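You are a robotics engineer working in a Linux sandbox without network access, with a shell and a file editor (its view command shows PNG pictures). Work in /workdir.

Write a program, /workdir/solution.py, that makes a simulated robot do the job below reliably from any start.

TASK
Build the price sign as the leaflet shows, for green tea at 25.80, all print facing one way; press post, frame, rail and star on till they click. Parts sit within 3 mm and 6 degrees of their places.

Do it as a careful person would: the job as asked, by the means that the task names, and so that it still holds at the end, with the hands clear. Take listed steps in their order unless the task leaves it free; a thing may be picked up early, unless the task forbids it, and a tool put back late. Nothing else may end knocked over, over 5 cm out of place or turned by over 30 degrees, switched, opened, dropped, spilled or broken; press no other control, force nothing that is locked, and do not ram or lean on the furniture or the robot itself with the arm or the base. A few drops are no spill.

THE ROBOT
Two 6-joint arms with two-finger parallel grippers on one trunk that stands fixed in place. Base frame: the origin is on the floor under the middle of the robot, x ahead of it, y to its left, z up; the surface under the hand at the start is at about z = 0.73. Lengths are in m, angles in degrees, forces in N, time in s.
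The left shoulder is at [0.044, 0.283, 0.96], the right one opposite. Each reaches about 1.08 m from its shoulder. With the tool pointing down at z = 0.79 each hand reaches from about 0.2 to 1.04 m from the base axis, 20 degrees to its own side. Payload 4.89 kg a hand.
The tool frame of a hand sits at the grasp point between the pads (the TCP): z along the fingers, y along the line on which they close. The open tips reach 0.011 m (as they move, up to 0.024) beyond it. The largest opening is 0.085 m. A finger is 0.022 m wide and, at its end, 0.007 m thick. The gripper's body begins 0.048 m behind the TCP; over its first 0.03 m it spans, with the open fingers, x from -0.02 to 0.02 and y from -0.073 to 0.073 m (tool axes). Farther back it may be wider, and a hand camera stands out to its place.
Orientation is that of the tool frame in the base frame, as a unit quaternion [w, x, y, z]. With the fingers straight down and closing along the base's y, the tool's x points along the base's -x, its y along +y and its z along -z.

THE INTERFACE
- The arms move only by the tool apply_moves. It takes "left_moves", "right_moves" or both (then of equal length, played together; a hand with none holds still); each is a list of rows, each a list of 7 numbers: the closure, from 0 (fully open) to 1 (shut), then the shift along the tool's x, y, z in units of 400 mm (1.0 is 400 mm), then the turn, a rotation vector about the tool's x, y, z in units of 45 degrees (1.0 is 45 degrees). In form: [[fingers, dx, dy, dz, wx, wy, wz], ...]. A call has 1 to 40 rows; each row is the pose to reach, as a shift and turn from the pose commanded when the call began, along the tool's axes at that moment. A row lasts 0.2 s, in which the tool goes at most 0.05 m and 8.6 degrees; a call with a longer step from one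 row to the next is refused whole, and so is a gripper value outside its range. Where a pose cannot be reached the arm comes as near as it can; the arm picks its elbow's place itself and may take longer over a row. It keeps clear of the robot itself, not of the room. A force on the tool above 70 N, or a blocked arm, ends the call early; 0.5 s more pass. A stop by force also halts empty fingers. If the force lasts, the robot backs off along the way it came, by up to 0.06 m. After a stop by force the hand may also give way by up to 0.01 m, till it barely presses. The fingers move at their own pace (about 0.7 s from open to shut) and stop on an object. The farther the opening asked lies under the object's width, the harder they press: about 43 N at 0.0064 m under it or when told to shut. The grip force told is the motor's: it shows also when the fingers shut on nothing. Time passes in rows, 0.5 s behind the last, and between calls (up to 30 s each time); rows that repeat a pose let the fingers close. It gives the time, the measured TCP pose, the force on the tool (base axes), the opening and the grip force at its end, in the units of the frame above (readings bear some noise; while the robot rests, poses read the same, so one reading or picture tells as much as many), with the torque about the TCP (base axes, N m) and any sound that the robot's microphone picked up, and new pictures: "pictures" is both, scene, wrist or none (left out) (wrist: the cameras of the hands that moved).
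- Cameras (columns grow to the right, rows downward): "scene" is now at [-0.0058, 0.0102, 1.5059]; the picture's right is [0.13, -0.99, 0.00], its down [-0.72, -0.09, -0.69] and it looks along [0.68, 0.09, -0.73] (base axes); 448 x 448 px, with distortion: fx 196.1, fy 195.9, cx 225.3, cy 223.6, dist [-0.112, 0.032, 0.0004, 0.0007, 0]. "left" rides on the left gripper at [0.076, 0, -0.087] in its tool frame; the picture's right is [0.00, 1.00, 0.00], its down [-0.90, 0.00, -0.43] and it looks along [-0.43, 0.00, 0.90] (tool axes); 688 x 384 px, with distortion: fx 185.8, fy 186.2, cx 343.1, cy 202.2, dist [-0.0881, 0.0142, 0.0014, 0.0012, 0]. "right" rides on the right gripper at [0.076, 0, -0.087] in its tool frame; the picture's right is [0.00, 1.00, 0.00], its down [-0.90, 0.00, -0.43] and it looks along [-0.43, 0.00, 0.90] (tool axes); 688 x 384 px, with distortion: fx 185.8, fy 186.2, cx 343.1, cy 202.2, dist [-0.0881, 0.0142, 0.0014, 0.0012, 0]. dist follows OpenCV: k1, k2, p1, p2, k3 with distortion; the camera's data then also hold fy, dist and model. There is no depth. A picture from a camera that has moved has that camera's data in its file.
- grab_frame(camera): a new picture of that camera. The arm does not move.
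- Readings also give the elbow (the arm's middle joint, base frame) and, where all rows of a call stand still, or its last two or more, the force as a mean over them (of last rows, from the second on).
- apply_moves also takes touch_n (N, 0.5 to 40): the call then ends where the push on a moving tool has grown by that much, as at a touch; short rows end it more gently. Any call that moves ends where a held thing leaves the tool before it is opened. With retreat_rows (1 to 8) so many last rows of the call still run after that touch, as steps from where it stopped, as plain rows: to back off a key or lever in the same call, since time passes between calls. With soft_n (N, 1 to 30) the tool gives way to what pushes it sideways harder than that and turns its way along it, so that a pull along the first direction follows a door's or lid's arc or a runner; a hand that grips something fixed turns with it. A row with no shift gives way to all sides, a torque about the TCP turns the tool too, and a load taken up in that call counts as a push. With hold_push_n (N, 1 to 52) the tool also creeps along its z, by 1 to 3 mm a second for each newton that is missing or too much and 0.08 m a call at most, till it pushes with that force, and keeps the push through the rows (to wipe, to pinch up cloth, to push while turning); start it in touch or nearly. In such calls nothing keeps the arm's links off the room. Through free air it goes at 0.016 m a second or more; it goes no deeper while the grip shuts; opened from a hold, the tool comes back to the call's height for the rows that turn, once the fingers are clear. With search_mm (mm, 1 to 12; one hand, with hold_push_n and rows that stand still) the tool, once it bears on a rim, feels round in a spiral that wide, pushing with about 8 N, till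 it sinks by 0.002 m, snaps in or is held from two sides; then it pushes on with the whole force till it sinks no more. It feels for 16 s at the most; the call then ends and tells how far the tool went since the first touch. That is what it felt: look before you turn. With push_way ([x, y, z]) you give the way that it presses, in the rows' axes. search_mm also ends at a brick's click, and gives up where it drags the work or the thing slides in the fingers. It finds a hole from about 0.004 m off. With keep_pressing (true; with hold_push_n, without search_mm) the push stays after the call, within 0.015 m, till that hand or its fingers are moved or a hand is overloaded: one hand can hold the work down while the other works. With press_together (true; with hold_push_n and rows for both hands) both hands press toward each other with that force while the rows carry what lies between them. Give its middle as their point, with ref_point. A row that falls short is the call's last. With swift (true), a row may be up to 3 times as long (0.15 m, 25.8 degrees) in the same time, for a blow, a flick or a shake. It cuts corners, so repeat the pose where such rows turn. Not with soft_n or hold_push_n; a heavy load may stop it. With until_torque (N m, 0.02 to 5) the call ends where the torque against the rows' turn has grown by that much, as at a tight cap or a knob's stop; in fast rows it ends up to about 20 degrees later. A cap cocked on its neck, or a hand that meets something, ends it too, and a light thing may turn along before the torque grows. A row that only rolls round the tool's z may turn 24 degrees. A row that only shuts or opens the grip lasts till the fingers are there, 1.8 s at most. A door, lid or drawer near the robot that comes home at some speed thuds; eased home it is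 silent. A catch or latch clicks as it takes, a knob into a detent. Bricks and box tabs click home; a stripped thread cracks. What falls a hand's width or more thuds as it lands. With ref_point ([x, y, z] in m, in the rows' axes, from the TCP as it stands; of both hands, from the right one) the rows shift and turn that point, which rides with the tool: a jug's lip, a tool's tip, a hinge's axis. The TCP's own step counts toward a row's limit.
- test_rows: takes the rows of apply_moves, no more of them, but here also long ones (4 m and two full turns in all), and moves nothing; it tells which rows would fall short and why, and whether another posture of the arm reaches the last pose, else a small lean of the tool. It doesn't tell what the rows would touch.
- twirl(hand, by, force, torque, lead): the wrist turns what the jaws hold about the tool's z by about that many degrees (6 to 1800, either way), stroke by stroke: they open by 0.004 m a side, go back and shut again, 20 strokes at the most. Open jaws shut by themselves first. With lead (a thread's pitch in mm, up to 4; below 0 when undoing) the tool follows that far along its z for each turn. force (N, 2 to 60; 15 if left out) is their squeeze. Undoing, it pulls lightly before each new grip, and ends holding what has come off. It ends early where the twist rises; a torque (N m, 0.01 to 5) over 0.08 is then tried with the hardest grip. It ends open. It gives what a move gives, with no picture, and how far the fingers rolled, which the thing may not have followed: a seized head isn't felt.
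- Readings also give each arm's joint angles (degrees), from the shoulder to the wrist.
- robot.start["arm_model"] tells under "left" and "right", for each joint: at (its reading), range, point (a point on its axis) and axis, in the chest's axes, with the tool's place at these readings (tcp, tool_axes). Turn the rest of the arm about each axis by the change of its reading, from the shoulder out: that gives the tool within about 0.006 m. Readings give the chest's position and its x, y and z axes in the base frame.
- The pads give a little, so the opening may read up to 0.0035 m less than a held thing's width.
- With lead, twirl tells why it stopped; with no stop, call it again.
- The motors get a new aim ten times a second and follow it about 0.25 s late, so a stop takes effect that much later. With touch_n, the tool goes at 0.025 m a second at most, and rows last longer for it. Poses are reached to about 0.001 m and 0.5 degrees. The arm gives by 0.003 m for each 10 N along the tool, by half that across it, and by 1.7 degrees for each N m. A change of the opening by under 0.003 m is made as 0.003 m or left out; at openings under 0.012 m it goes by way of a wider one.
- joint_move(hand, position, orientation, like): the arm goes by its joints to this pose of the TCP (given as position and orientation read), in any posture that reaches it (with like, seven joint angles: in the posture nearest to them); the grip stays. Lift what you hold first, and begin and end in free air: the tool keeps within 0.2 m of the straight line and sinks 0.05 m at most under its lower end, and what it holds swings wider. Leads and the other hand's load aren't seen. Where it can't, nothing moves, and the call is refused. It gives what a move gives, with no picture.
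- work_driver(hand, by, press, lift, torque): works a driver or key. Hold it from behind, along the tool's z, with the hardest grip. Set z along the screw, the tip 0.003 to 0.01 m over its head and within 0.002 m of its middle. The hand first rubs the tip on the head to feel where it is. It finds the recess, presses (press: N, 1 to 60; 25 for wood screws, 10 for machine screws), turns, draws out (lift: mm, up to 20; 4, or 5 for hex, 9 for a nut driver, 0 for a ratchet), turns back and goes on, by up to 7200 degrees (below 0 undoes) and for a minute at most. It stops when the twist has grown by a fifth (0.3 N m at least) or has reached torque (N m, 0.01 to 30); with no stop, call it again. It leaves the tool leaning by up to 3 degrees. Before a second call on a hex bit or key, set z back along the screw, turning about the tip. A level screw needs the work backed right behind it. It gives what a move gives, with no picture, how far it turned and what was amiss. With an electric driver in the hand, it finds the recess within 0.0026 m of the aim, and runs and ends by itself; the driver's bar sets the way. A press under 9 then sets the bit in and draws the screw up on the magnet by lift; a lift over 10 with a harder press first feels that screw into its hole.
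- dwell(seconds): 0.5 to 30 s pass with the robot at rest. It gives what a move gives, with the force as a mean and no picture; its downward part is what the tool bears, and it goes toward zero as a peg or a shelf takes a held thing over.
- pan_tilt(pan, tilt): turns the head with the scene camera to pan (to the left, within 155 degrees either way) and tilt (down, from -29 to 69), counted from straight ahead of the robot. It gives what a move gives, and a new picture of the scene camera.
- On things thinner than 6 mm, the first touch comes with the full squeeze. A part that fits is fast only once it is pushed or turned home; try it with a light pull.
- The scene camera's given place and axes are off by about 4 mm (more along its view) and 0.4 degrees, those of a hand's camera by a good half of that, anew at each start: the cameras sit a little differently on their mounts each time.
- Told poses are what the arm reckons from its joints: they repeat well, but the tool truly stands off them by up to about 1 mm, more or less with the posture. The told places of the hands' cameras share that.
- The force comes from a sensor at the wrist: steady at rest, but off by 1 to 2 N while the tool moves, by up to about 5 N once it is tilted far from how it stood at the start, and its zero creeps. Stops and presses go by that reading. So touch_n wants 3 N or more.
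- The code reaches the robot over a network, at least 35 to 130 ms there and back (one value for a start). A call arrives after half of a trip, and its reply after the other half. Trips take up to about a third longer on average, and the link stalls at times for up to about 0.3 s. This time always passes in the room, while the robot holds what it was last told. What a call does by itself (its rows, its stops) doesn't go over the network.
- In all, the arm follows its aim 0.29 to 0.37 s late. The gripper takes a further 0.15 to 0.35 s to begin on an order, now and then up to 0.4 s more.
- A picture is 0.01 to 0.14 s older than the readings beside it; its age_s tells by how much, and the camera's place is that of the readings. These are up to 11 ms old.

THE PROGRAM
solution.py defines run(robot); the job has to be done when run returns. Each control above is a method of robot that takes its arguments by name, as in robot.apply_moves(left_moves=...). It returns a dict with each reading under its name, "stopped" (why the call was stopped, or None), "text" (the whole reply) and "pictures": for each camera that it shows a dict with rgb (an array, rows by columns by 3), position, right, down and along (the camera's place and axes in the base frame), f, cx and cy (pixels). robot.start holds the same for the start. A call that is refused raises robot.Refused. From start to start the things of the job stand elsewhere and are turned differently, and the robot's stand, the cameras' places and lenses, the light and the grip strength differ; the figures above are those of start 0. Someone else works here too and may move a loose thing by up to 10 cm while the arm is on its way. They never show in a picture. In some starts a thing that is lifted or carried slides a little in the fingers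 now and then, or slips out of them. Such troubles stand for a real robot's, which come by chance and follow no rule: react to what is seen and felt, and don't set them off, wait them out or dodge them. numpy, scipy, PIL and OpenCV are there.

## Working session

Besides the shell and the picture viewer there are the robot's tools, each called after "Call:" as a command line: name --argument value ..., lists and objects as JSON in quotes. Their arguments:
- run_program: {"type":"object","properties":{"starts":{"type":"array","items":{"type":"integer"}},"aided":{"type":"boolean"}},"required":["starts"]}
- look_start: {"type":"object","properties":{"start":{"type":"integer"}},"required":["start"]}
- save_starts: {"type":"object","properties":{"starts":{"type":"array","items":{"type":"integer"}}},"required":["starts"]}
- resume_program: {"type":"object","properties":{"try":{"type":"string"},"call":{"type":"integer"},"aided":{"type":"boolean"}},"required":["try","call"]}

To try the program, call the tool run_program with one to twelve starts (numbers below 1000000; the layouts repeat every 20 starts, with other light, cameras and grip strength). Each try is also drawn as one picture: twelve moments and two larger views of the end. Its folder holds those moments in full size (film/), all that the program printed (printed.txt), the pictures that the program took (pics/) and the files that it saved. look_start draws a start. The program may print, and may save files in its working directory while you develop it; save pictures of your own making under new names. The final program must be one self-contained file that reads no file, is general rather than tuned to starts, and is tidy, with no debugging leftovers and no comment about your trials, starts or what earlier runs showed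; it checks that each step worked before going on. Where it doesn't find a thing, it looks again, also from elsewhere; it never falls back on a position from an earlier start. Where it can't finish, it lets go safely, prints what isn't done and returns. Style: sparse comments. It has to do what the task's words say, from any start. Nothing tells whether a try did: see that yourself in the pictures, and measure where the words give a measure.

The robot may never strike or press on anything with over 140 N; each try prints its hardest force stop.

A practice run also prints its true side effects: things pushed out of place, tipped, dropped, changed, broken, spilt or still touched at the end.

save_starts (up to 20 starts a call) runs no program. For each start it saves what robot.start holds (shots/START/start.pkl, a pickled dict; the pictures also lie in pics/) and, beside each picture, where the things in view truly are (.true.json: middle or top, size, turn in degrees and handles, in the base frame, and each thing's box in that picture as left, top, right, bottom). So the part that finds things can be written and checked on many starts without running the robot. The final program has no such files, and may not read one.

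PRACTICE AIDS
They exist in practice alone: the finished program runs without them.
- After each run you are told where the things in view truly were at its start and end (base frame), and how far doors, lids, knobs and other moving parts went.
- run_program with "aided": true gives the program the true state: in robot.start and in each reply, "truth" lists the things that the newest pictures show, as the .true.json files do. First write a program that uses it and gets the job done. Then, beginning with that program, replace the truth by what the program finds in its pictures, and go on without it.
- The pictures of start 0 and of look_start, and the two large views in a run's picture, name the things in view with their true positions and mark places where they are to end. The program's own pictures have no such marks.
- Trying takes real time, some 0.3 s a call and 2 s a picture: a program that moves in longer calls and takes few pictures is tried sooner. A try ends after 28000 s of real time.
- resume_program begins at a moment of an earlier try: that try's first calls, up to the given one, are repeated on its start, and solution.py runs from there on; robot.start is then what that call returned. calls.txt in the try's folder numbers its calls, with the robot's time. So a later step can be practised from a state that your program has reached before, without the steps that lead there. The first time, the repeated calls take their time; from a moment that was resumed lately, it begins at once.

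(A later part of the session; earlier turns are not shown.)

View /workdir/v/a.png

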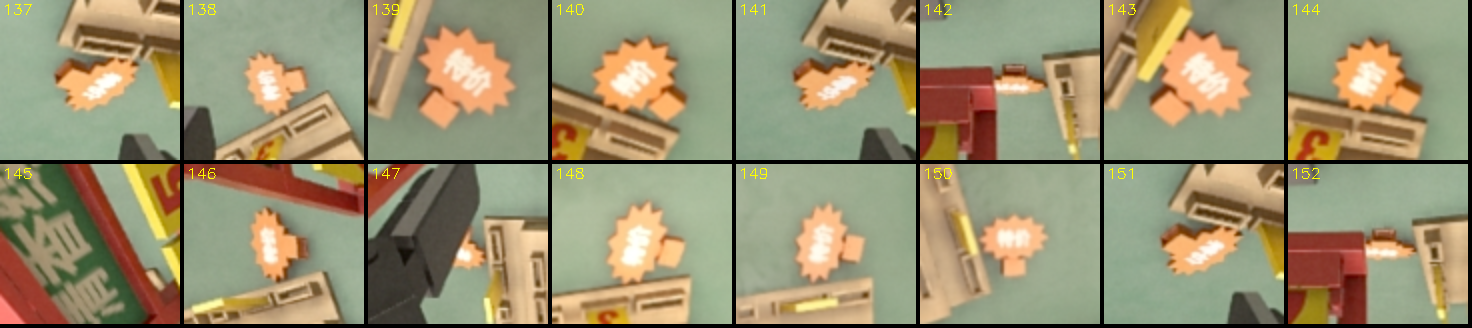

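```bash
cd /workdir && cat build.sh && wc -l src/*.py && cat src/a_geom.py src/b_parts.py
```

```text
#!/bin/bash
# build.sh final | build.sh [state.pkl]
cd /workdir
cat src/[a-z]_*.py > solution.py
[ "$1" = final ] && sed -i '/# dev$/d' solution.py && exit
python3 - "$1" >> solution.py <<'P'
import sys,zlib,base64,pickle
f=sys.argv[1]
print('\nRESUME=%r'%(base64.b64encode(zlib.compress(open(f,'rb').read())).decode() if f else ''))
import os
print('FORCE=%r'%os.environ.get('FORCE','').split())
print('DROPS=%r; SEED=%s; GOON=%r'%(os.environ.get('DROPS','').split(),os.environ.get('SEED',0),bool(os.environ.get('DROPS'))))
if f: print('call',pickle.load(open(f,'rb'))[0],file=sys.stderr)
P
cat dbg.py >> solution.py
   181 src/a_geom.py
   144 src/b_parts.py
   392 src/c_vision.py
   123 src/d_arm.py
   282 src/e_rig.py
   296 src/f_bench.py
   604 src/g_job.py
    12 src/z_main.py
  2034 total
"""Builds the price sign: post, frame, six tiles, green tea card, rail and star on the foot."""
import itertools

import cv2
import numpy as np
from scipy import ndimage
from scipy.optimize import linear_sum_assignment
from scipy.spatial import ConvexHull
from scipy.spatial.transform import Rotation

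MM = 0.001
HANDS = ("left", "right")
OTHER = {"left": "right", "right": "left"}
SIDE = {"left": 1.0, "right": -1.0}
TABLE = 0.73


# ---------------------------------------------------------------- poses

def pose(p=(0, 0, 0), R=None):
    T = np.eye(4)
    T[:3, 3] = p
    if R is not None:
        T[:3, :3] = R
    return T


def shift(x=0.0, y=0.0, z=0.0):
    return pose((x, y, z))


def turn(axis, degrees):
    return pose(R=Rotation.from_euler(axis, degrees, degrees=True).as_matrix())


def twist(v):
    return pose(v[:3], cv2.Rodrigues(np.array(v[3:6], float))[0])


def untwist(T):
    return np.r_[T[:3, 3], Rotation.from_matrix(T[:3, :3]).as_rotvec()]


def inv(T):
    return pose(-T[:3, :3].T @ T[:3, 3], T[:3, :3].T)


def apply(T, points):
    return np.asarray(points) @ T[:3, :3].T + T[:3, 3]


def heading(T):
    return np.degrees(np.arctan2(T[1, 0], T[0, 0]))


def lean(T):
    return np.degrees(np.arccos(np.clip(T[2, 2], -1, 1)))


def apart(A, B):
    v = untwist(inv(A) @ B)
    return np.linalg.norm(v[:3]), np.degrees(np.linalg.norm(v[3:]))


def close(A, B, distance, angle):
    return bool(np.all(np.array(apart(A, B)) < (distance, angle)))


def unit(v):
    return v / (np.linalg.norm(v, axis=-1, keepdims=True) + 1e-12)


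def cheapest(options):
    """These tuples by their first entry, without the endless ones."""
    return sorted((o for o in options if np.isfinite(o[0])), key=lambda o: o[0])


def wrap(degrees):
    return (degrees + 180) % 360 - 180


DOWN = turn("y", 180)


# ---------------------------------------------------------------- shapes

class Boxes:
    """A set of oriented boxes."""

    def __init__(self, centres=(), halves=(), axes=None):
        self.c = np.array(centres, float).reshape(-1, 3)
        self.h = np.array(halves, float).reshape(-1, 3)
        self.R = np.tile(np.eye(3), (len(self.c), 1, 1)) if axes is None else np.array(axes).reshape(-1, 3, 3)

    @staticmethod
    def spans(rows):
        a = np.sort(np.array([r[:6] for r in rows], float).reshape(-1, 3, 2), axis=2) * MM
        return Boxes(a.mean(2), (a[:, :, 1] - a[:, :, 0]) / 2)

    @staticmethod
    def join(sets):
        sets = [Boxes()] + list(sets)
        return Boxes(*(np.concatenate([getattr(s, k) for s in sets]) for k in "chR"))

    def at(self, T):
        return Boxes(apply(T, self.c), self.h, T[:3, :3] @ self.R)

    def pick(self, keep):
        return Boxes(self.c[keep], self.h[keep], self.R[keep])

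    def grown(self, by):
        return Boxes(self.c, self.h + by, self.R)

    def distance(self, points):
        """Signed distance of each point to the nearest box."""
        if not len(self.c):
            return np.full(len(points), 9.0)
        q = np.abs((points[None] - self.c[:, None]) @ self.R) - self.h[:, None]
        return (np.linalg.norm(np.maximum(q, 0), axis=2) + np.minimum(q.max(2), 0)).min(0)

    def hits(self, eye, points):
        """Where each ray from the eye first meets a box, as a share of the way to its point."""
        if not len(self.c):
            return np.full(len(points), np.inf)
        o = (eye - self.c)[:, None] @ self.R
        d = (points - eye)[None] @ self.R
        d = 1 / np.where(np.abs(d) < 1e-12, 1e-12, d)
        a, b = (-self.h[:, None] - o) * d, (self.h[:, None] - o) * d
        near, far = np.minimum(a, b).max(2), np.maximum(a, b).min(2)
        return np.where((near <= far) & (near > 0), near, np.inf).min(0)

    def near(self, point, radius):
        return self.pick(np.linalg.norm(self.c - point, axis=1) < radius + np.linalg.norm(self.h, axis=1))

    def skin(self, step):
        """Points on the boxes' faces, about a step apart."""
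        out = []
        for c, h, R in zip(self.c, self.h, self.R):
            g = np.stack(np.meshgrid(*(np.linspace(-1, 1, int(np.ceil(2 * k / step)) + 1) for k in h)), -1)
            g = g.reshape(-1, 3)
            out.append(c + (g[np.abs(g).max(1) > 0.999] * h) @ R.T)
        return np.concatenate(out)


class Shape:
    """A part as coloured boxes (mm), with points along the edges that a camera can see."""

    def __init__(self, rows, outlines=(), step=4.0):
        self.boxes = Boxes.spans(rows)
        self.colours = np.array([r[6] for r in rows])
        found = []
        for c, h, colour in zip(self.boxes.c, self.boxes.h, self.colours):
            if colour == "unseen":
                continue
            same = self.boxes.pick(self.colours == colour)
            for k in range(3):
                t, u, v = np.roll(np.eye(3), -k, axis=0)
                for n1, n2 in ((u, v), (u, -v), (-u, v), (-u, -v)):
                    p = self._along(c + h * (n1 + n2 - t), c + h * (n1 + n2 + t), step)
                    free = np.all([same.distance(p + 1e-4 * n) > 0 for n in (n1 - n2, n2 - n1, n1 + n2)], axis=0)
                    found += [(q, t, n1, n2, colour) for q in p[free]]
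        for corners, normal, colour, flat in outlines:
            corners, normal = np.array(corners) * MM, np.array(normal, float)
            following = np.roll(corners, -1, axis=0)
            sense = np.sign(np.cross(corners, following).sum(0) @ normal)
            for a, b in zip(corners, following):
                t = unit(b - a)
                side = sense * np.cross(t, normal)
                other = unit(normal + 0.2 * side) if flat else side
                found += [(q, t, normal, other, colour) for q in self._along(a, b, step / 2)]
        self.p, self.t, self.n1, self.n2, self.tint = (np.array(x) for x in zip(*found))

    @staticmethod
    def _along(a, b, step):
        length = np.linalg.norm(b - a) / MM
        n = int(np.clip(round(length / step), 2, 32)) if length > 3.5 else 0
        return a + (b - a) * ((np.arange(n) + 0.5) / max(n, 1))[:, None]


def mirrored(rows):
    return rows + [(-r[0], -r[1], *r[2:]) for r in rows]


# ---------------------------------------------------------------- the things (mm; x along, -y to the front, z up)

PRICE = ("2", "5", ".", "8", "0", "yuan")
TILE_WIDTH = {".": 14.0, "yuan": 35.0}
TILE_EDGES = np.cumsum([0] + [TILE_WIDTH.get(mark, 38.0) + 5.2 for mark in PRICE])
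TILE_EDGES -= TILE_EDGES[-1] / 2
FACING = (-135, -45)
REDS, GREYS = {"red", "orange", "pink"}, {"black", "metal", "white", "paper"}
LOOKS = {"red": REDS, "orange": REDS, "pink": REDS, "yellow": {"yellow", "red"}, "black": GREYS, "metal": GREYS,
         "white": GREYS | {"bright"}, "paper": REDS | GREYS | {"bright", "yellow", "green", "wood"}}
RACKS = {"card": "card rack", "star": "star rack", "frame": "frame rest", **{mark: "tile rack" for mark in PRICE}}
RACK_SLOTS = [(-108, -28, 8, None), (-54, -28, 8, None), (0, -28, 8, "."), (54, -28, 8, None), (108, -28, 8, None),
              (-87, 28, 30, None), (-29, 28, 30, "yuan"), (29, 28, 30, None), (87, 28, 30, None)]


def mm(x=0.0, y=0.0, z=0.0):
    return shift(x * MM, y * MM, z * MM)


def tile_row(mark, x=0.0, y=0.0, z=0.0):
    half = TILE_WIDTH.get(mark, 38.0) / 2
    return x - half, x + half, y - 3, y + 3, z, z + 60, "white" if mark == "yuan" else "yellow"


def pocket(x, y, z, half_x, half_y, height):
    a, b = half_x - 3, half_y - 3
    return [(x + x0, x + x1, y + y0, y + y1, z, z + height, "unseen") for x0, x1, y0, y1 in (
        (-half_x, half_x, -half_y, -b), (-half_x, half_x, b, half_y), (-half_x, -a, -b, b), (a, half_x, -b, b))]


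def star_outline(y):
    angle = np.radians(np.arange(-60, 241, 15))
    size = np.where(np.arange(len(angle)) % 2, 0.8, 1.0)
    return np.c_[39.0 * size * np.cos(angle), np.full(len(angle), y), 40.5 + 25.3 * size * np.sin(angle)]


class Thing:
    """Something on the table: its shape, the colours to search it by, the heights it may stand at, the room it
    takes, and the boxes it can be held by, each with the axes along which it can be pinched."""

    def __init__(self, shape, colours, heights=(0,), headings=(-180, 180), solid=None, holds=None):
        self.shape, self.colours, self.headings = shape, colours, headings
        self.solid = Boxes.spans(solid) if solid else shape.boxes
        self.holds = Boxes.spans(holds) if holds else self.solid
        self.jaws = [row[6] for row in holds] if holds else ["xyz"] * len(self.holds.c)
        self.stances = [mm(z=h) for h in heights]
        self.skin = self.solid.skin(0.008)
        self.looks = set().union(*(LOOKS.get(colour, {colour}) for colour in shape.colours))
        corners = self.solid.skin(1.0)
        self.facets = np.unique(ConvexHull(corners).equations.round(5), axis=0)
        middle = pose((corners.min(0) + corners.max(0)) / 2)
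        flips = [np.eye(4)] + [middle @ turn(axis, 180) @ inv(middle) for axis in "yzx"]
        self.flips = [F for F in flips if self.solid.distance(apply(F, corners)).max() < 0.001]

    def at_rest(self, T):
        """The pose next to T in which the thing rests evenly on the table or in its rack, if there is one."""
        centre = self.skin.mean(0)
        planes = [(S[2, :3], S[2, 3]) for S in self.stances]
        planes += sorted(((-f[:3], -f[3]) for f in self.facets), key=lambda plane: -T[2, :3] @ plane[0])
        for normal, offset in planes:
            up = T[:3, :3] @ normal
            rise = TABLE + normal @ centre + offset - apply(T, centre)[2]
            if up[2] > np.cos(np.radians(5)) and abs(rise) < 0.0045:
                pivot = pose(apply(T, centre))
                return shift(z=rise) @ pivot @ twist([0, 0, 0, *np.cross(up, (0, 0, 1))]) @ inv(pivot) @ T
        return None


def tile_rack(slots):
    """The rack with tiles in these slots."""
    rows = [(-140, 140, -45, 45, 0, 8, "wood"), (-140, 140, 10, 45, 8, 30, "wood")]
    for x, y, z, mark in RACK_SLOTS:
        rows += pocket(x, y, z, TILE_WIDTH.get(mark, 38.0) / 2 + 5, 8, 14)
    shape = Shape(rows + [tile_row(mark, x, y, z) for x, y, z, mark in slots])
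    return Thing(shape, {"yellow": 0.6, "wood": 0.4} if slots else {"wood": 1.0}, headings=FACING)


def make_things():
    arrow = ([(-10, -36, 12.2), (10, -36, 12.2), (0, -53, 12.2)], (0, 0, 1), "white", True)
    frame = mirrored([(113.5, 127.8, 6.4, 21.6, 22, 87, "red"), (121.3, 127.8, 6.4, 21.6, 87, 146, "red"),
                      (113.5, 121.3, 6.4, 11.3, 87, 146, "red"), (113.5, 121.3, 16.7, 21.6, 87, 146, "red"),
                      (114.3, 117.3, -19.7, -12.3, 22, 42.3, "red")])
    frame += [(-127.8, 127.8, -22.7, 22.7, 14, 22, "red"), (-113.5, 113.5, 6.4, 21.6, 80.6, 87, "red"),
              (-117.3, 117.3, -22.7, -19.7, 22, 42.3, "red"), (-117.3, 117.3, -12.3, -9.3, 22, 42.3, "red"),
              (-14.5, 14.5, -14.5, 14.5, -1, 14, "red")]
    frame += [(x - 1.5, x + 1.5, -19.7, -12.3, 22, 42.3, "red") for x in TILE_EDGES[1:-1]]
    star = [(-11.7, 11.7, -6.3, 6.3, 0, 15, "orange"), (-29, 29, -2.9, 2.9, 29, 52, "unseen"),
            (-17, 17, -2.9, 2.9, 15, 60, "unseen")]
    card = (-120, 120, -2, 2, 0, 56)
    sheet = [(-210, 210, 0, 1, 0, 297, "paper")]
    things = {
        "foot": Thing(Shape([(-89.8, 89.8, -59.8, 59.8, 2, 10.3, "black"), (-15.4, 15.4, -15.4, 15.4, 10.3, 33, "unseen")],
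                            [arrow]), {"black": 1.0}, solid=[(-90, 90, -60, 60, 0, 12), (-15.4, 15.4, -15.4, 15.4, 12, 33)]),
        "post": Thing(Shape([(-10, 10, -10, 10, 0, 61, "metal"), (-10, 10, -10, 10, 61, 75, "red")], step=3),
                      {"red": 0.6, "metal": 0.4}, solid=[(-10, 10, -10, 10, 0, 75)]),
        "frame": Thing(Shape(frame), {"red": 1.0}, (0, 10), solid=frame + [(-117.3, 117.3, -22.7, -9.3, 42.3, 46)],
                       holds=mirrored([(113.5, 127.8, 6.4, 21.6, 50, 146, "xy")]) + [
                           (-113.5, 113.5, 6.4, 21.6, 80.6, 87, "yz"), (-14.5, 14.5, -14.5, 14.5, -1, 14, "xy"),
                           (-127.8, 127.8, -22.7, 22.7, 14, 22, "yz"), (-112, 112, -22.7, -9.3, 14, 46, "y")]),
        "card": Thing(Shape([(*card, "green")]), {"green": 1.0}, (8,), FACING),
        "rail": Thing(Shape([(-131.4, 131.4, -11.5, 11.5, 0, 15.7, "red"), (-8, 8, -3, 3, 15.7, 27, "red")]),
                      {"red": 1.0}, headings=(-180, 0)),
        "star": Thing(Shape(star, [(star_outline(y), (0, np.sign(y), 0), "orange", False) for y in (-3, 3)]),
                      {"orange": 1.0}, (10,), FACING,
                      solid=star[:1] + [(-38, 38, -3, 3, 28, 53), (-20, 20, -3, 3, 18, 65)],
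                      holds=[(*star[0][:6], "xy"), (-31, 31, -3, 3, 20, 62, "y"), (-4, 4, -3, 3, 0, 65.5, "z"),
                             (-38.5, 38.5, -3, 3, 36.5, 44.5, "x")]),
        "full rack": tile_rack(RACK_SLOTS),
        "tile rack": tile_rack([]),
        "card rack": Thing(Shape([(-100, 100, -40, 40, 0, 8, "wood"), (-120, 120, -27, -23, 8, 64, "pink")] + mirrored(
            [(58, 82, y, y + 7, 8, 24, "unseen") for y in (-35, -22, 15, 28)])),
            {"pink": 0.7, "wood": 0.3}, headings=FACING),
        "star rack": Thing(Shape([(-100, 100, -35, 35, 0, 10, "wood")] + pocket(-58, 0, 10, 15, 15, 14)
                                 + pocket(35, 0, 10, 16.5, 11, 12)), {"wood": 1.0}, headings=FACING),
        "frame rest": Thing(Shape([(-110, 110, -45, 45, 0, 10, "wood")] + mirrored(
            [(70, 90, -24, 24, 10, 22, "unseen"), (70, 90, -32, -25, 10, 34, "unseen"),
             (70, 90, 25, 32, 10, 34, "unseen")])), {"wood": 1.0}, headings=FACING),
        "leaflet": Thing(Shape(sheet, step=8), {"paper": 1.0}, headings=FACING,
                         solid=[(-210, 210, 0, 20, 0, 297)]),
    }
    things["leaflet"].stances = [mm(z=4) @ turn("x", -30)]
    things["frame"].stances += [mm(z=8) @ turn("y", a) for a in (-10, 10)]
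    things["post"].stances = [mm(z=h) @ turn("y", a) @ mm(z=-37.5) for h, a in (
        (10, 90), (20, 90), (20, 72), (20, 108), (40, 90), (37.5, 0), (37.5, 180))]
    for mark in PRICE + ("3", "6", "9"):
        row = tile_row(mark)
        things[mark] = Thing(Shape([row], step=2.5), {row[6]: 1.0}, ())
    return things


def front(y, face, patch):
    """Points all over a part's front, and which of them lie in its printed patch. Both are spans in x and z."""
    x, z = (a.ravel() for a in np.meshgrid(np.linspace(*face[:2], 40), np.linspace(*face[2:], 40)))
    printed = (x > patch[0]) & (x < patch[1]) & (z > patch[2]) & (z < patch[3])
    return np.c_[x, np.full(len(x), y), z] * MM, printed


THINGS = make_things()
FRONTS = {**{mark: front(-3, (-15, 15, 3, 57), (-11, 11, 14, 55)) for mark in PRICE},
          ".": front(-3, (-4.5, 4.5, 3, 57), (-5, 5, 14, 25)),
          "card": front(-2, (-115, 115, 4, 52), (-102, 13, 9, 46)),
          "star": front(-3, (-24, 24, 26, 55), (-18, 18, 30, 51))}
```

```bash
cd /workdir && cat src/c_vision.py
```

```text
# ---------------------------------------------------------------- pictures

ENDLESS = 9.0
AT_EDGES = {"metal": "mirror", "white": "pale", "yellow": "ochre"}


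def ramp(x, low, high):
    return np.clip((x - low) / (high - low), 0, 1)


def likeness(rgb, colour):
    """How much each pixel looks like the named colour, from 0 to 1."""
    r, g, b = (rgb[..., k] + 3.0 for k in range(3))
    if colour == "red":
        return ramp(g / r, 0.68, 0.5) * ramp((g - b) / r, 0.22, 0.14)
    if colour == "orange":
        return ramp(g / r, 0.74, 0.64) * ramp((g - b) / r, 0.12, 0.2)
    if colour == "pink":
        return ramp(g / r, 0.48, 0.58) * ramp(g / r, 0.86, 0.78) * ramp((g - b) / r, 0.17, 0.11)
    if colour == "yellow":
        return ramp(g / r, 0.66, 0.76) * ramp(g / r, 1.3, 1.15) * ramp(b / g, 0.66, 0.56)
    if colour == "ochre":
        return np.maximum(likeness(rgb, "yellow"), ramp(g / r, 0.5, 0.58) * ramp(b / g, 0.42, 0.3))
    if colour == "wood":
        return ramp(g / r, 0.68, 0.75) * ramp(g / r, 1.0, 0.93) * ramp(b / g, 0.5, 0.6) * ramp(b / g, 0.88, 0.81)
    if colour == "green":
        return ramp(g / r, 1.36, 1.55)
    if colour == "table":
        return ramp(g / r, 1.06, 1.13) * ramp(g / r, 1.65, 1.5) * ramp(g / b, 1.05, 1.13)
    if colour == "metal":
        return ramp(g / r, 0.84, 0.91) * ramp(g / r, 1.22, 1.11) * ramp(b / g, 0.62, 0.72)
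    if colour == "mirror":
        return ramp(g / r, 0.8, 0.9)
    if colour == "pale":
        return ramp(g / r, 0.72, 0.84) * ramp(g / r, 1.2, 1.1) * ramp(b / g, 0.62, 0.73) * ramp(g, 25, 45)
    grey = ramp(g / r, 0.8, 0.88) * ramp(g / r, 1.17, 1.09) * ramp(b / g, 0.78, 0.86)
    if colour == "black":
        return np.maximum(grey * ramp(g, 180, 135), ramp(np.maximum(r, g), 45, 32))
    return grey * ramp(g, *{"white": (35, 60), "paper": (70, 120), "bright": (135, 175)}[colour])


def table_tint(rgb):
    """Gains that give the table top its usual colour and brightness, if enough of it shows."""
    small = cv2.resize(rgb.astype(np.float32), None, fx=0.125, fy=0.125, interpolation=cv2.INTER_AREA)
    top = small[likeness(small, "table") > 0.5]
    if len(top) < 0.06 * small[..., 0].size:
        return None
    return np.array([76.0, 95.0, 75.0]) / np.median(top, axis=0)


class View:
    """A picture with its camera's pose, and the boxes of the hands that hide parts of it."""

    def __init__(self, picture, T, hand=None, tool=None, hidden=None, gains=1.0):
        self.rgb = cv2.GaussianBlur((picture["rgb"] * gains).astype(np.float32), (0, 0), 0.6)
        self.f = np.array([picture["f"], picture["fy"]])
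        self.centre = np.array([picture["cx"], picture["cy"]])
        self.dist = np.array(picture["dist"], float)
        self.T, self.hand, self.tool, self.hidden = T, hand, tool, hidden or Boxes()
        self.size = np.array(self.rgb.shape[1::-1])

    def pixels(self, points):
        """Pixels of points given in the camera's frame."""
        z = np.maximum(points[..., 2], 0.005)
        x, y = points[..., 0] / z, points[..., 1] / z
        k1, k2, p1, p2, k3 = self.dist.tolist()
        rr = np.minimum(x * x + y * y, 100)
        d = 1 + rr * (k1 + rr * (k2 + rr * k3))
        return np.stack([x * d + 2 * p1 * x * y + p2 * (rr + 2 * x * x),
                         y * d + p1 * (rr + 2 * y * y) + 2 * p2 * x * y], -1) * self.f + self.centre

    def project(self, points):
        return self.pixels(apply(inv(self.T), points))

    def within(self, uv, margin=2):
        return np.all((uv > margin) & (uv < self.size - 1 - margin), axis=-1)

    def cover(self, boxes, blind):
        """For each pixel the height of the tallest box that it shows; the hands and the blind boxes count as endless."""
        heights = np.zeros(self.rgb.shape[:2], np.float32)
        blind = Boxes.join([self.hidden, blind])
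        tops = np.r_[boxes.c[:, 2] + (np.abs(boxes.R[:, 2]) * boxes.h).sum(1), np.full(len(blind.c), ENDLESS)]
        boxes = Boxes.join([boxes, blind]).at(inv(self.T))
        for k in np.argsort(tops):
            box = boxes.pick([k])
            points = box.skin(max(0.03, box.h.max() / 3))
            points = points[points[:, 2] > 0.3 * np.linalg.norm(points[:, :2], axis=1)]
            if len(points) > 2 and box.distance(np.zeros((1, 3)))[0] > 0.005:
                cv2.fillConvexPoly(heights, cv2.convexHull(self.pixels(points).round().astype(np.int32)), float(tops[k]))
        return heights


def sample(image, uv):
    flat = np.clip(uv.reshape(-1, 2), -10, 5000).astype(np.float32)
    n = len(flat)
    flat = np.concatenate([flat, np.zeros((-n % 256 or 256, 2), np.float32)]).reshape(-1, 256, 2)
    out = cv2.remap(image, flat, None, cv2.INTER_LINEAR, borderMode=cv2.BORDER_REPLICATE)
    return out.reshape(-1, *image.shape[2:])[:n].reshape(*uv.shape[:-1], *image.shape[2:])


class Edges:
    """A shape's edge points that one view shows, each with the picture's edges found across it."""

    def __init__(self, view, shape, C, others, reach):
        eye = inv(C)[:3, 3]
        towards = unit(eye - shape.p)
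        f1, f2 = (shape.n1 * towards).sum(1), (shape.n2 * towards).sum(1)
        uv = view.pixels(apply(C, shape.p))
        i = np.flatnonzero((np.maximum(f1, f2) > 0.02) & view.within(uv, 4))
        proud = shape.p[i] + 0.0003 * (shape.n1[i] + shape.n2[i])
        blockers = Boxes.join([shape.boxes, Boxes.join([others, view.hidden]).at(inv(C) @ inv(view.T))])
        seen = blockers.hits(eye, proud) > 1
        i, proud = i[seen], proud[seen]
        along = view.pixels(apply(C, shape.p[i] + 0.001 * shape.t[i])) - uv[i]
        scale = np.linalg.norm(along, axis=1)
        along = unit(along)
        n = along[:, ::-1] * [1, -1]
        n *= np.where(((view.pixels(apply(C, proud)) - uv[i]) * n).sum(1) < 0, -1, 1)[:, None]
        self.index, self.p, self.uv, self.n, self.view = i, shape.p[i], uv[i], n, view
        self.crosswise = np.abs(shape.t[i, np.ptp(shape.p, axis=0).argmax()]) < 0.7
        depth = np.linalg.norm(eye - self.p, axis=1)
        beyond = self.p + unit(np.cross(shape.t[i], towards[i])) * (depth * 2 / view.f[0])[:, None] * np.sign(
            (np.cross(shape.t[i], towards[i]) * (shape.n1[i] + shape.n2[i])).sum(1))[:, None]
        self.outline = (np.minimum(f1, f2)[i] < 0.02) & np.isinf(shape.boxes.hits(eye, beyond))
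        self.weight = np.where(self.outline, 1.0, 0.5) * np.clip(scale / 0.35, 0.1, 1)
        self.trust = np.minimum(depth / 0.17, 1) ** 2
        if len(i):
            self._search(shape.tint[i], along, reach)

    def _search(self, tint, along, reach):
        steps = np.arange(-reach - 2.5, reach + 2.6, 0.5)
        line = self.uv[:, None] + steps[None, :, None] * self.n[:, None]
        rgb = sum(sample(self.view.rgb, line + k * along[:, None]) for k in (-1, 0, 1)) / 3
        like = np.zeros(line.shape[:2])
        for colour in set(tint):
            like[tint == colour] = likeness(rgb[tint == colour], AT_EDGES.get(colour, colour))
        slope = np.linalg.norm(rgb[:, 5:-3] - rgb[:, 3:-5], axis=2)
        inner, outer = like[:, 1:-9], like[:, 9:-1]
        a, b, c = slope[:, :-2], slope[:, 1:-1], slope[:, 2:]
        self.offset = steps[5:-5] + 0.25 * np.clip((a - c) / np.minimum(a - 2 * b + c, -1e-6), -1, 1)
        unlike = 1 - np.select([tint == "metal", tint == "white"], [0.15, 0.3], 0.7)[:, None] * outer
        fits = np.where(self.outline[:, None], inner * unlike, 0.5 * (inner + outer))
        self.strength = ((b >= a) & (b > c)) * ramp(b, 3, 16) * fits

    def residuals(self, C):
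        return ((self.view.pixels(apply(C, self.p)) - self.uv) * self.n).sum(1)

    def match(self, now, sigma):
        """For each point the likeliest edge's offset and its weight."""
        w = self.strength * np.exp(-0.5 * ((self.offset - now[:, None]) / sigma) ** 2)
        k = w.argmax(1)
        rows = np.arange(len(k))
        return self.offset[rows, k], w[rows, k]

    def quality(self, C, ends):
        """The share of the outline that the picture bears out, if asked with its ends counted apart.
        It is nan if little of the outline shows."""
        base = self.outline * self.weight
        if base.sum() < 4:
            return np.nan
        w = self.match(self.residuals(C), 0.9)[1]
        whole = (base * w).sum() / base.sum()
        base = base * self.crosswise * ends
        return min(whole, 1.3 * ((base * w).sum() + 2 * whole) / (base.sum() + 2))


def adjust(items, spread, others=None, reach=8.0, start=None, ends=True):
    """Fits parameters with this prior spread. Items: (view, shape, parameters -> shape's pose in the camera).
    Gives the parameters and each item's quality."""
    spread = np.array(spread, float)
    x = np.zeros(len(spread)) if start is None else start
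    for sigmas in (np.geomspace(reach / 1.5, 1.5, 6), (1.5, 1.2, 1.0, 0.8, 0.7, 0.7)):
        sets = []
        for view, shape, f in items:
            rest = [s.boxes.at(v.T @ g(x)) for v, s, g in items if v is view and s is not shape]
            sets.append((Edges(view, shape, f(x), Boxes.join(rest + [others or Boxes()]), np.ceil(2 * sigmas[0])), f))
        shown = [(e, f) for e, f in sets if len(e.p)]
        if not shown:
            break
        J = np.concatenate([np.stack([(e.residuals(f(x + d)) - e.residuals(f(x))) / 1e-5
                                      for d in 1e-5 * np.eye(len(x))], 1) for e, f in shown])
        base = np.concatenate([e.trust * e.weight / max(e.weight.sum() / 40, 1) for e, _ in shown])
        for sigma in sigmas:
            now = [e.residuals(f(x)) for e, f in shown]
            goal, w = (np.concatenate(a) for a in zip(*(e.match(r, sigma) for (e, _), r in zip(shown, now))))
            W = base * w / (1.5 * sigma) ** 2
            H = J.T @ (J * W[:, None]) + np.diag(spread ** -2.0)
            x = x + np.linalg.solve(H, J.T @ (W * (goal - np.concatenate(now))) - x / spread ** 2)
    return x, np.array([e.quality(f(x), ends) for e, f in sets])


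def leeway(*spread):
    """A spread in mm and degrees as one in m and radians."""
    return np.r_[np.array(spread[:3]) * MM, np.radians(spread[3:])]


def mean(qualities):
    shown = qualities[~np.isnan(qualities)]
    return shown.mean() if len(shown) else 0.0


def better_half(qualities):
    shown = np.sort(qualities[~np.isnan(qualities)])
    return mean(shown[len(shown) // 2:])


def fit(shape, T, views, spread, others=None, reach=8.0, ends=True):
    """Moves a shape from about T to where the views show it. The spread is in base axes."""
    pivot = pose(apply(T, shape.p.mean(0)))
    rest = inv(pivot) @ T
    x, quality = adjust([(v, shape, lambda x, C=inv(v.T) @ pivot: C @ twist(x) @ rest) for v in views],
                        spread, others, reach, ends=ends)
    return pivot @ twist(x) @ rest, quality


def spaced(points, n):
    """Picks n points that lie far apart."""
    chosen = [int(np.linalg.norm(points - points.mean(0), axis=1).argmin())]
    gap = np.full(len(points), np.inf)
    for _ in range(min(n, len(points)) - 1):
        gap = np.minimum(gap, np.linalg.norm(points - points[chosen[-1]], axis=1))
        chosen.append(int(gap.argmax()))
    return points[chosen]


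def probes(thing, stance):
    """Points that have each of a thing's colours, and points round it that have not: (colour, points, weight)."""
    out = []
    solid = thing.solid.at(stance)
    for colour, weight in thing.colours.items():
        own = thing.shape.boxes.pick(thing.shape.colours == colour) if len(thing.colours) > 1 else thing.solid
        own = own.at(stance)
        inside = Boxes(own.c, np.maximum(own.h - 0.004, 1e-4), own.R).skin(0.005)
        rest = thing.shape.boxes.pick(thing.shape.colours != colour).at(stance)
        if len(thing.colours) > 1 and len(rest.c):
            inside = inside[rest.distance(inside + [0, 0, 0.012]) > 0.004]
        around = own.grown(0.014).skin(0.008)
        column = around[:, None] + np.arange(-0.16, 0.16, 0.008)[:, None] * [0, 0, 1]
        free = (solid if len(thing.colours) == 1 else own).distance(column.reshape(-1, 3))
        around = around[(free.reshape(len(around), -1).min(1) > 0.011) & (around[:, 2] > 0)]
        out += [(colour, spaced(p, 30), w) for p, w in ((inside, weight), (around, -0.7 * weight)) if len(p)]
    return out


class Survey:
    """Colours in the space over a patch of the table, as several views agree on them."""

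    STEP = 0.004

    def __init__(self, views, area, table, scenery):
        self.views, self.table, self.scenery = views, table, scenery
        self.x, self.y = (np.arange(a - 0.16, b + 0.16, self.STEP) for a, b in area)
        self.maps, self.levels = {}, {}

    def masks(self, colour):
        """For each view the colour's likeness, and the height under which known things may hide it."""
        if colour not in self.maps:
            solid, blind = (Boxes.join(thing.solid.at(T) for thing, T in self.scenery if (colour in thing.looks) == alike)
                            for alike in (False, True))
            self.maps[colour] = [np.dstack([likeness(v.rgb, colour), v.cover(solid, blind.grown(0.003))]).astype(np.float32)
                                 for v in self.views]
        return self.maps[colour]

    def votes(self, colour, k):
        """For each cell of a level: how many views show the colour there, and how many see it at all."""
        z = TABLE + k * self.STEP
        points = np.stack(np.meshgrid(self.x, self.y, [z], indexing="ij"), -1)[:, :, 0]
        found = np.array([cv2.remap(m, v.project(points).astype(np.float32), None, cv2.INTER_NEAREST, borderValue=(0, ENDLESS))
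                          for v, m in zip(self.views, self.masks(colour))])
        seen = found[..., 1] < z + 0.002
        return (found[..., 0] * seen).sum(0), seen.sum(0)

    def level(self, colour, k):
        if (colour, k) not in self.levels:
            shown, seen = self.votes(colour, k)
            self.levels[colour, k] = shown / (seen + 0.3)
        return self.levels[colour, k]

    def candidates(self, thing, stances, headings, count):
        """The likeliest poses of a thing, as (score, pose)."""
        pad = int(0.16 / self.STEP)
        nx, ny = len(self.x) - 2 * pad, len(self.y) - 2 * pad
        size = np.linalg.norm(thing.skin - thing.skin.mean(0), axis=1).max()
        found = []
        for stance in stances:
            groups = probes(thing, stance)
            for yaw in np.arange(*headings, 4.0 if size > 0.08 else 10.0):
                score = np.zeros((nx, ny), np.float32)
                for colour, points, weight in groups:
                    cells = np.round(apply(turn("z", yaw), points) / self.STEP).astype(int)
                    cells = cells[np.abs(cells[:, :2]).max(1) <= pad]
                    total = np.zeros_like(score)
                    for i, j, k in cells:
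                        total += self.level(colour, k)[pad + i:pad + i + nx, pad + j:pad + j + ny]
                    score += total * (weight / max(len(cells), 1))
                extent = apply(turn("z", yaw) @ stance, thing.skin)
                on_x, on_y = ((a[pad:-pad] + e.min() > low - 0.03) & (a[pad:-pad] + e.max() < high + 0.03)
                              for a, e, (low, high) in zip((self.x, self.y), extent.T, self.table))
                score[~np.outer(on_x, on_y)] = -1
                for _ in range(2):
                    i, j = np.unravel_index(score.argmax(), score.shape)
                    place = shift(self.x[pad + i], self.y[pad + j], TABLE)
                    found.append((float(score[i, j]), place @ turn("z", yaw) @ stance))
                    score[max(i - 8, 0):i + 9, max(j - 8, 0):j + 9] = -1
        return distinct(found, count)

    def blobs(self, colour, size):
        """The points of the two likeliest lumps of a colour that no known thing accounts for."""
        agreed = np.dstack([2.6 * shown - 1.6 * seen for shown, seen in (self.votes(colour, k) for k in range(64))]) - 1.2
        cells = np.argwhere(agreed > 0)
        points = cells * self.STEP + [self.x[0], self.y[0], TABLE]
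        weight = ndimage.uniform_filter(np.maximum(agreed, 0), 5)[tuple(cells.T)] / (1 + cells[:, 2] / 20)
        for _ in range(2):
            if len(points) > 10:
                near = np.linalg.norm(points - points[weight.argmax()], axis=1) < size
                yield points[near & (weight > 0.15 * weight.max())]
                points, weight = points[~near], weight[~near]

    def silhouettes(self, colour, blob):
        """For each view: what may hide a blob, each pixel's way to its colour, and pixels all over it."""
        for v, m in zip(self.views, self.masks(colour)):
            mask = m[..., 0] > 0.5
            if colour in ("yellow", "orange"):
                mask = ndimage.binary_erosion(ndimage.binary_fill_holes(mask))
            else:
                mask = ndimage.binary_closing(mask, np.ones((7, 7)))
            labels = ndimage.label(mask & (m[..., 1] < ENDLESS))[0]
            uv = v.project(blob)
            met = np.bincount(labels[tuple(uv[v.within(uv)].astype(int).T[::-1])], minlength=1)
            pixels = np.argwhere(np.isin(labels, 1 + np.flatnonzero(met[1:] > 0.03 * len(blob))))[:, ::-1]
            if len(pixels) > 12:
                way = ndimage.distance_transform_edt(~mask, return_distances=False, return_indices=True) - np.indices(mask.shape)
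                yield v, m[..., 1], np.dstack(way[::-1]), spaced(pixels, 40)

    def tumbled(self, thing, colour, count):
        """Poses in any attitude whose silhouettes match a colour in the pictures, as (score, pose)."""
        points = spaced(thing.solid.skin(0.004), 160)
        centre, found = points.mean(0), []
        points = points - centre
        spacing = np.sort(np.linalg.norm(points - points[:, None], axis=2), axis=1)[:, 1].mean()
        for blob in self.blobs(colour, 1.5 * np.linalg.norm(points, axis=1).max()):
            shots = list(self.silhouettes(colour, blob))
            R = Rotation.random(160, random_state=0).as_matrix()
            t = np.tile(blob.mean(0), (len(R), 1))
            for k in range(36 * (len(shots) > 1)):
                P = points @ R.transpose(0, 2, 1) + t[:, None]
                pull, weight, error = (sum(a) for a in zip(*(silhouette_pull(P, spacing, *shot) for shot in shots)))
                if k == 35:
                    found += [(1 - e / len(shots) / 0.004, pose(p - r @ centre, r)) for e, p, r in zip(error, t, R)]
                keep = np.argsort(error)[:160 if k < 14 else 50]
                R, t = rigid_fit(points, (P + pull / (weight[..., None] + 0.02))[keep], weight[keep] + 0.02)
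                t[:, 2] = np.maximum(t[:, 2], TABLE - (R[:, 2] @ points.T).min(1))
        return distinct(found, count)


def silhouette_pull(P, spacing, view, cover, way, pixels):
    """For each set of model points in P: the shifts that would bring them into one view's silhouette and spread
    them over it, the weights of these shifts, and the misfit."""
    uv = view.project(P).astype(np.float32)
    column, row = np.moveaxis(np.clip(uv.round(), 0, view.size - 1).astype(int), -1, 0)
    scale = np.linalg.norm(P - view.T[:3, 3], axis=2) / view.f[0]
    miss = way[row, column] * (view.within(uv) & (cover[row, column] < P[..., 2] + 0.002))[..., None] * scale[..., None]
    size = np.linalg.norm(miss, axis=2)
    pull, weight = miss * (1 / (1 + size / 0.02))[..., None], (size > 0) / (1 + size / 0.02)
    pixels, sets = pixels.astype(np.float32), np.arange(len(P))[:, None]
    nearest = ((uv * uv).sum(2)[:, None] - 2 * pixels @ uv.transpose(0, 2, 1)).argmin(2)
    gap = (pixels - uv[sets, nearest]) * scale[sets, nearest, None]
    bare = np.maximum(np.linalg.norm(gap, axis=2) - 0.5 * spacing, 0)
    share = 3 * (bare > 0) / (1 + bare / 0.02)
    np.add.at(pull, (sets, nearest), unit(gap) * (bare * share)[..., None])
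    np.add.at(weight, (sets, nearest), share)
    return pull @ view.T[:3, :2].T, weight, np.minimum(size, 0.02).mean(1) + np.minimum(bare, 0.02).mean(1)


def rigid_fit(points, goals, weight):
    """For each set of goals the turn and shift that take the points nearest to them."""
    weight = (weight / weight.sum(1, keepdims=True))[..., None]
    a, b = (weight * points).sum(1), (weight * goals).sum(1)
    u, _, vt = np.linalg.svd((goals - b[:, None]).transpose(0, 2, 1) @ (weight * (points - a[:, None])))
    u[:, :, 2] *= np.linalg.det(u @ vt)[:, None]
    return u @ vt, b - (u @ vt @ a[..., None])[..., 0]


def distinct(found, count):
    """The best of these (score, pose) pairs whose poses differ."""
    best = []
    for score, T in sorted(found, key=lambda f: -f[0]):
        if len(best) < count and all(d > 0.02 or a > 17 for d, a in (apart(T, B) for _, B in best)):
            best.append((score, T))
    return best
```

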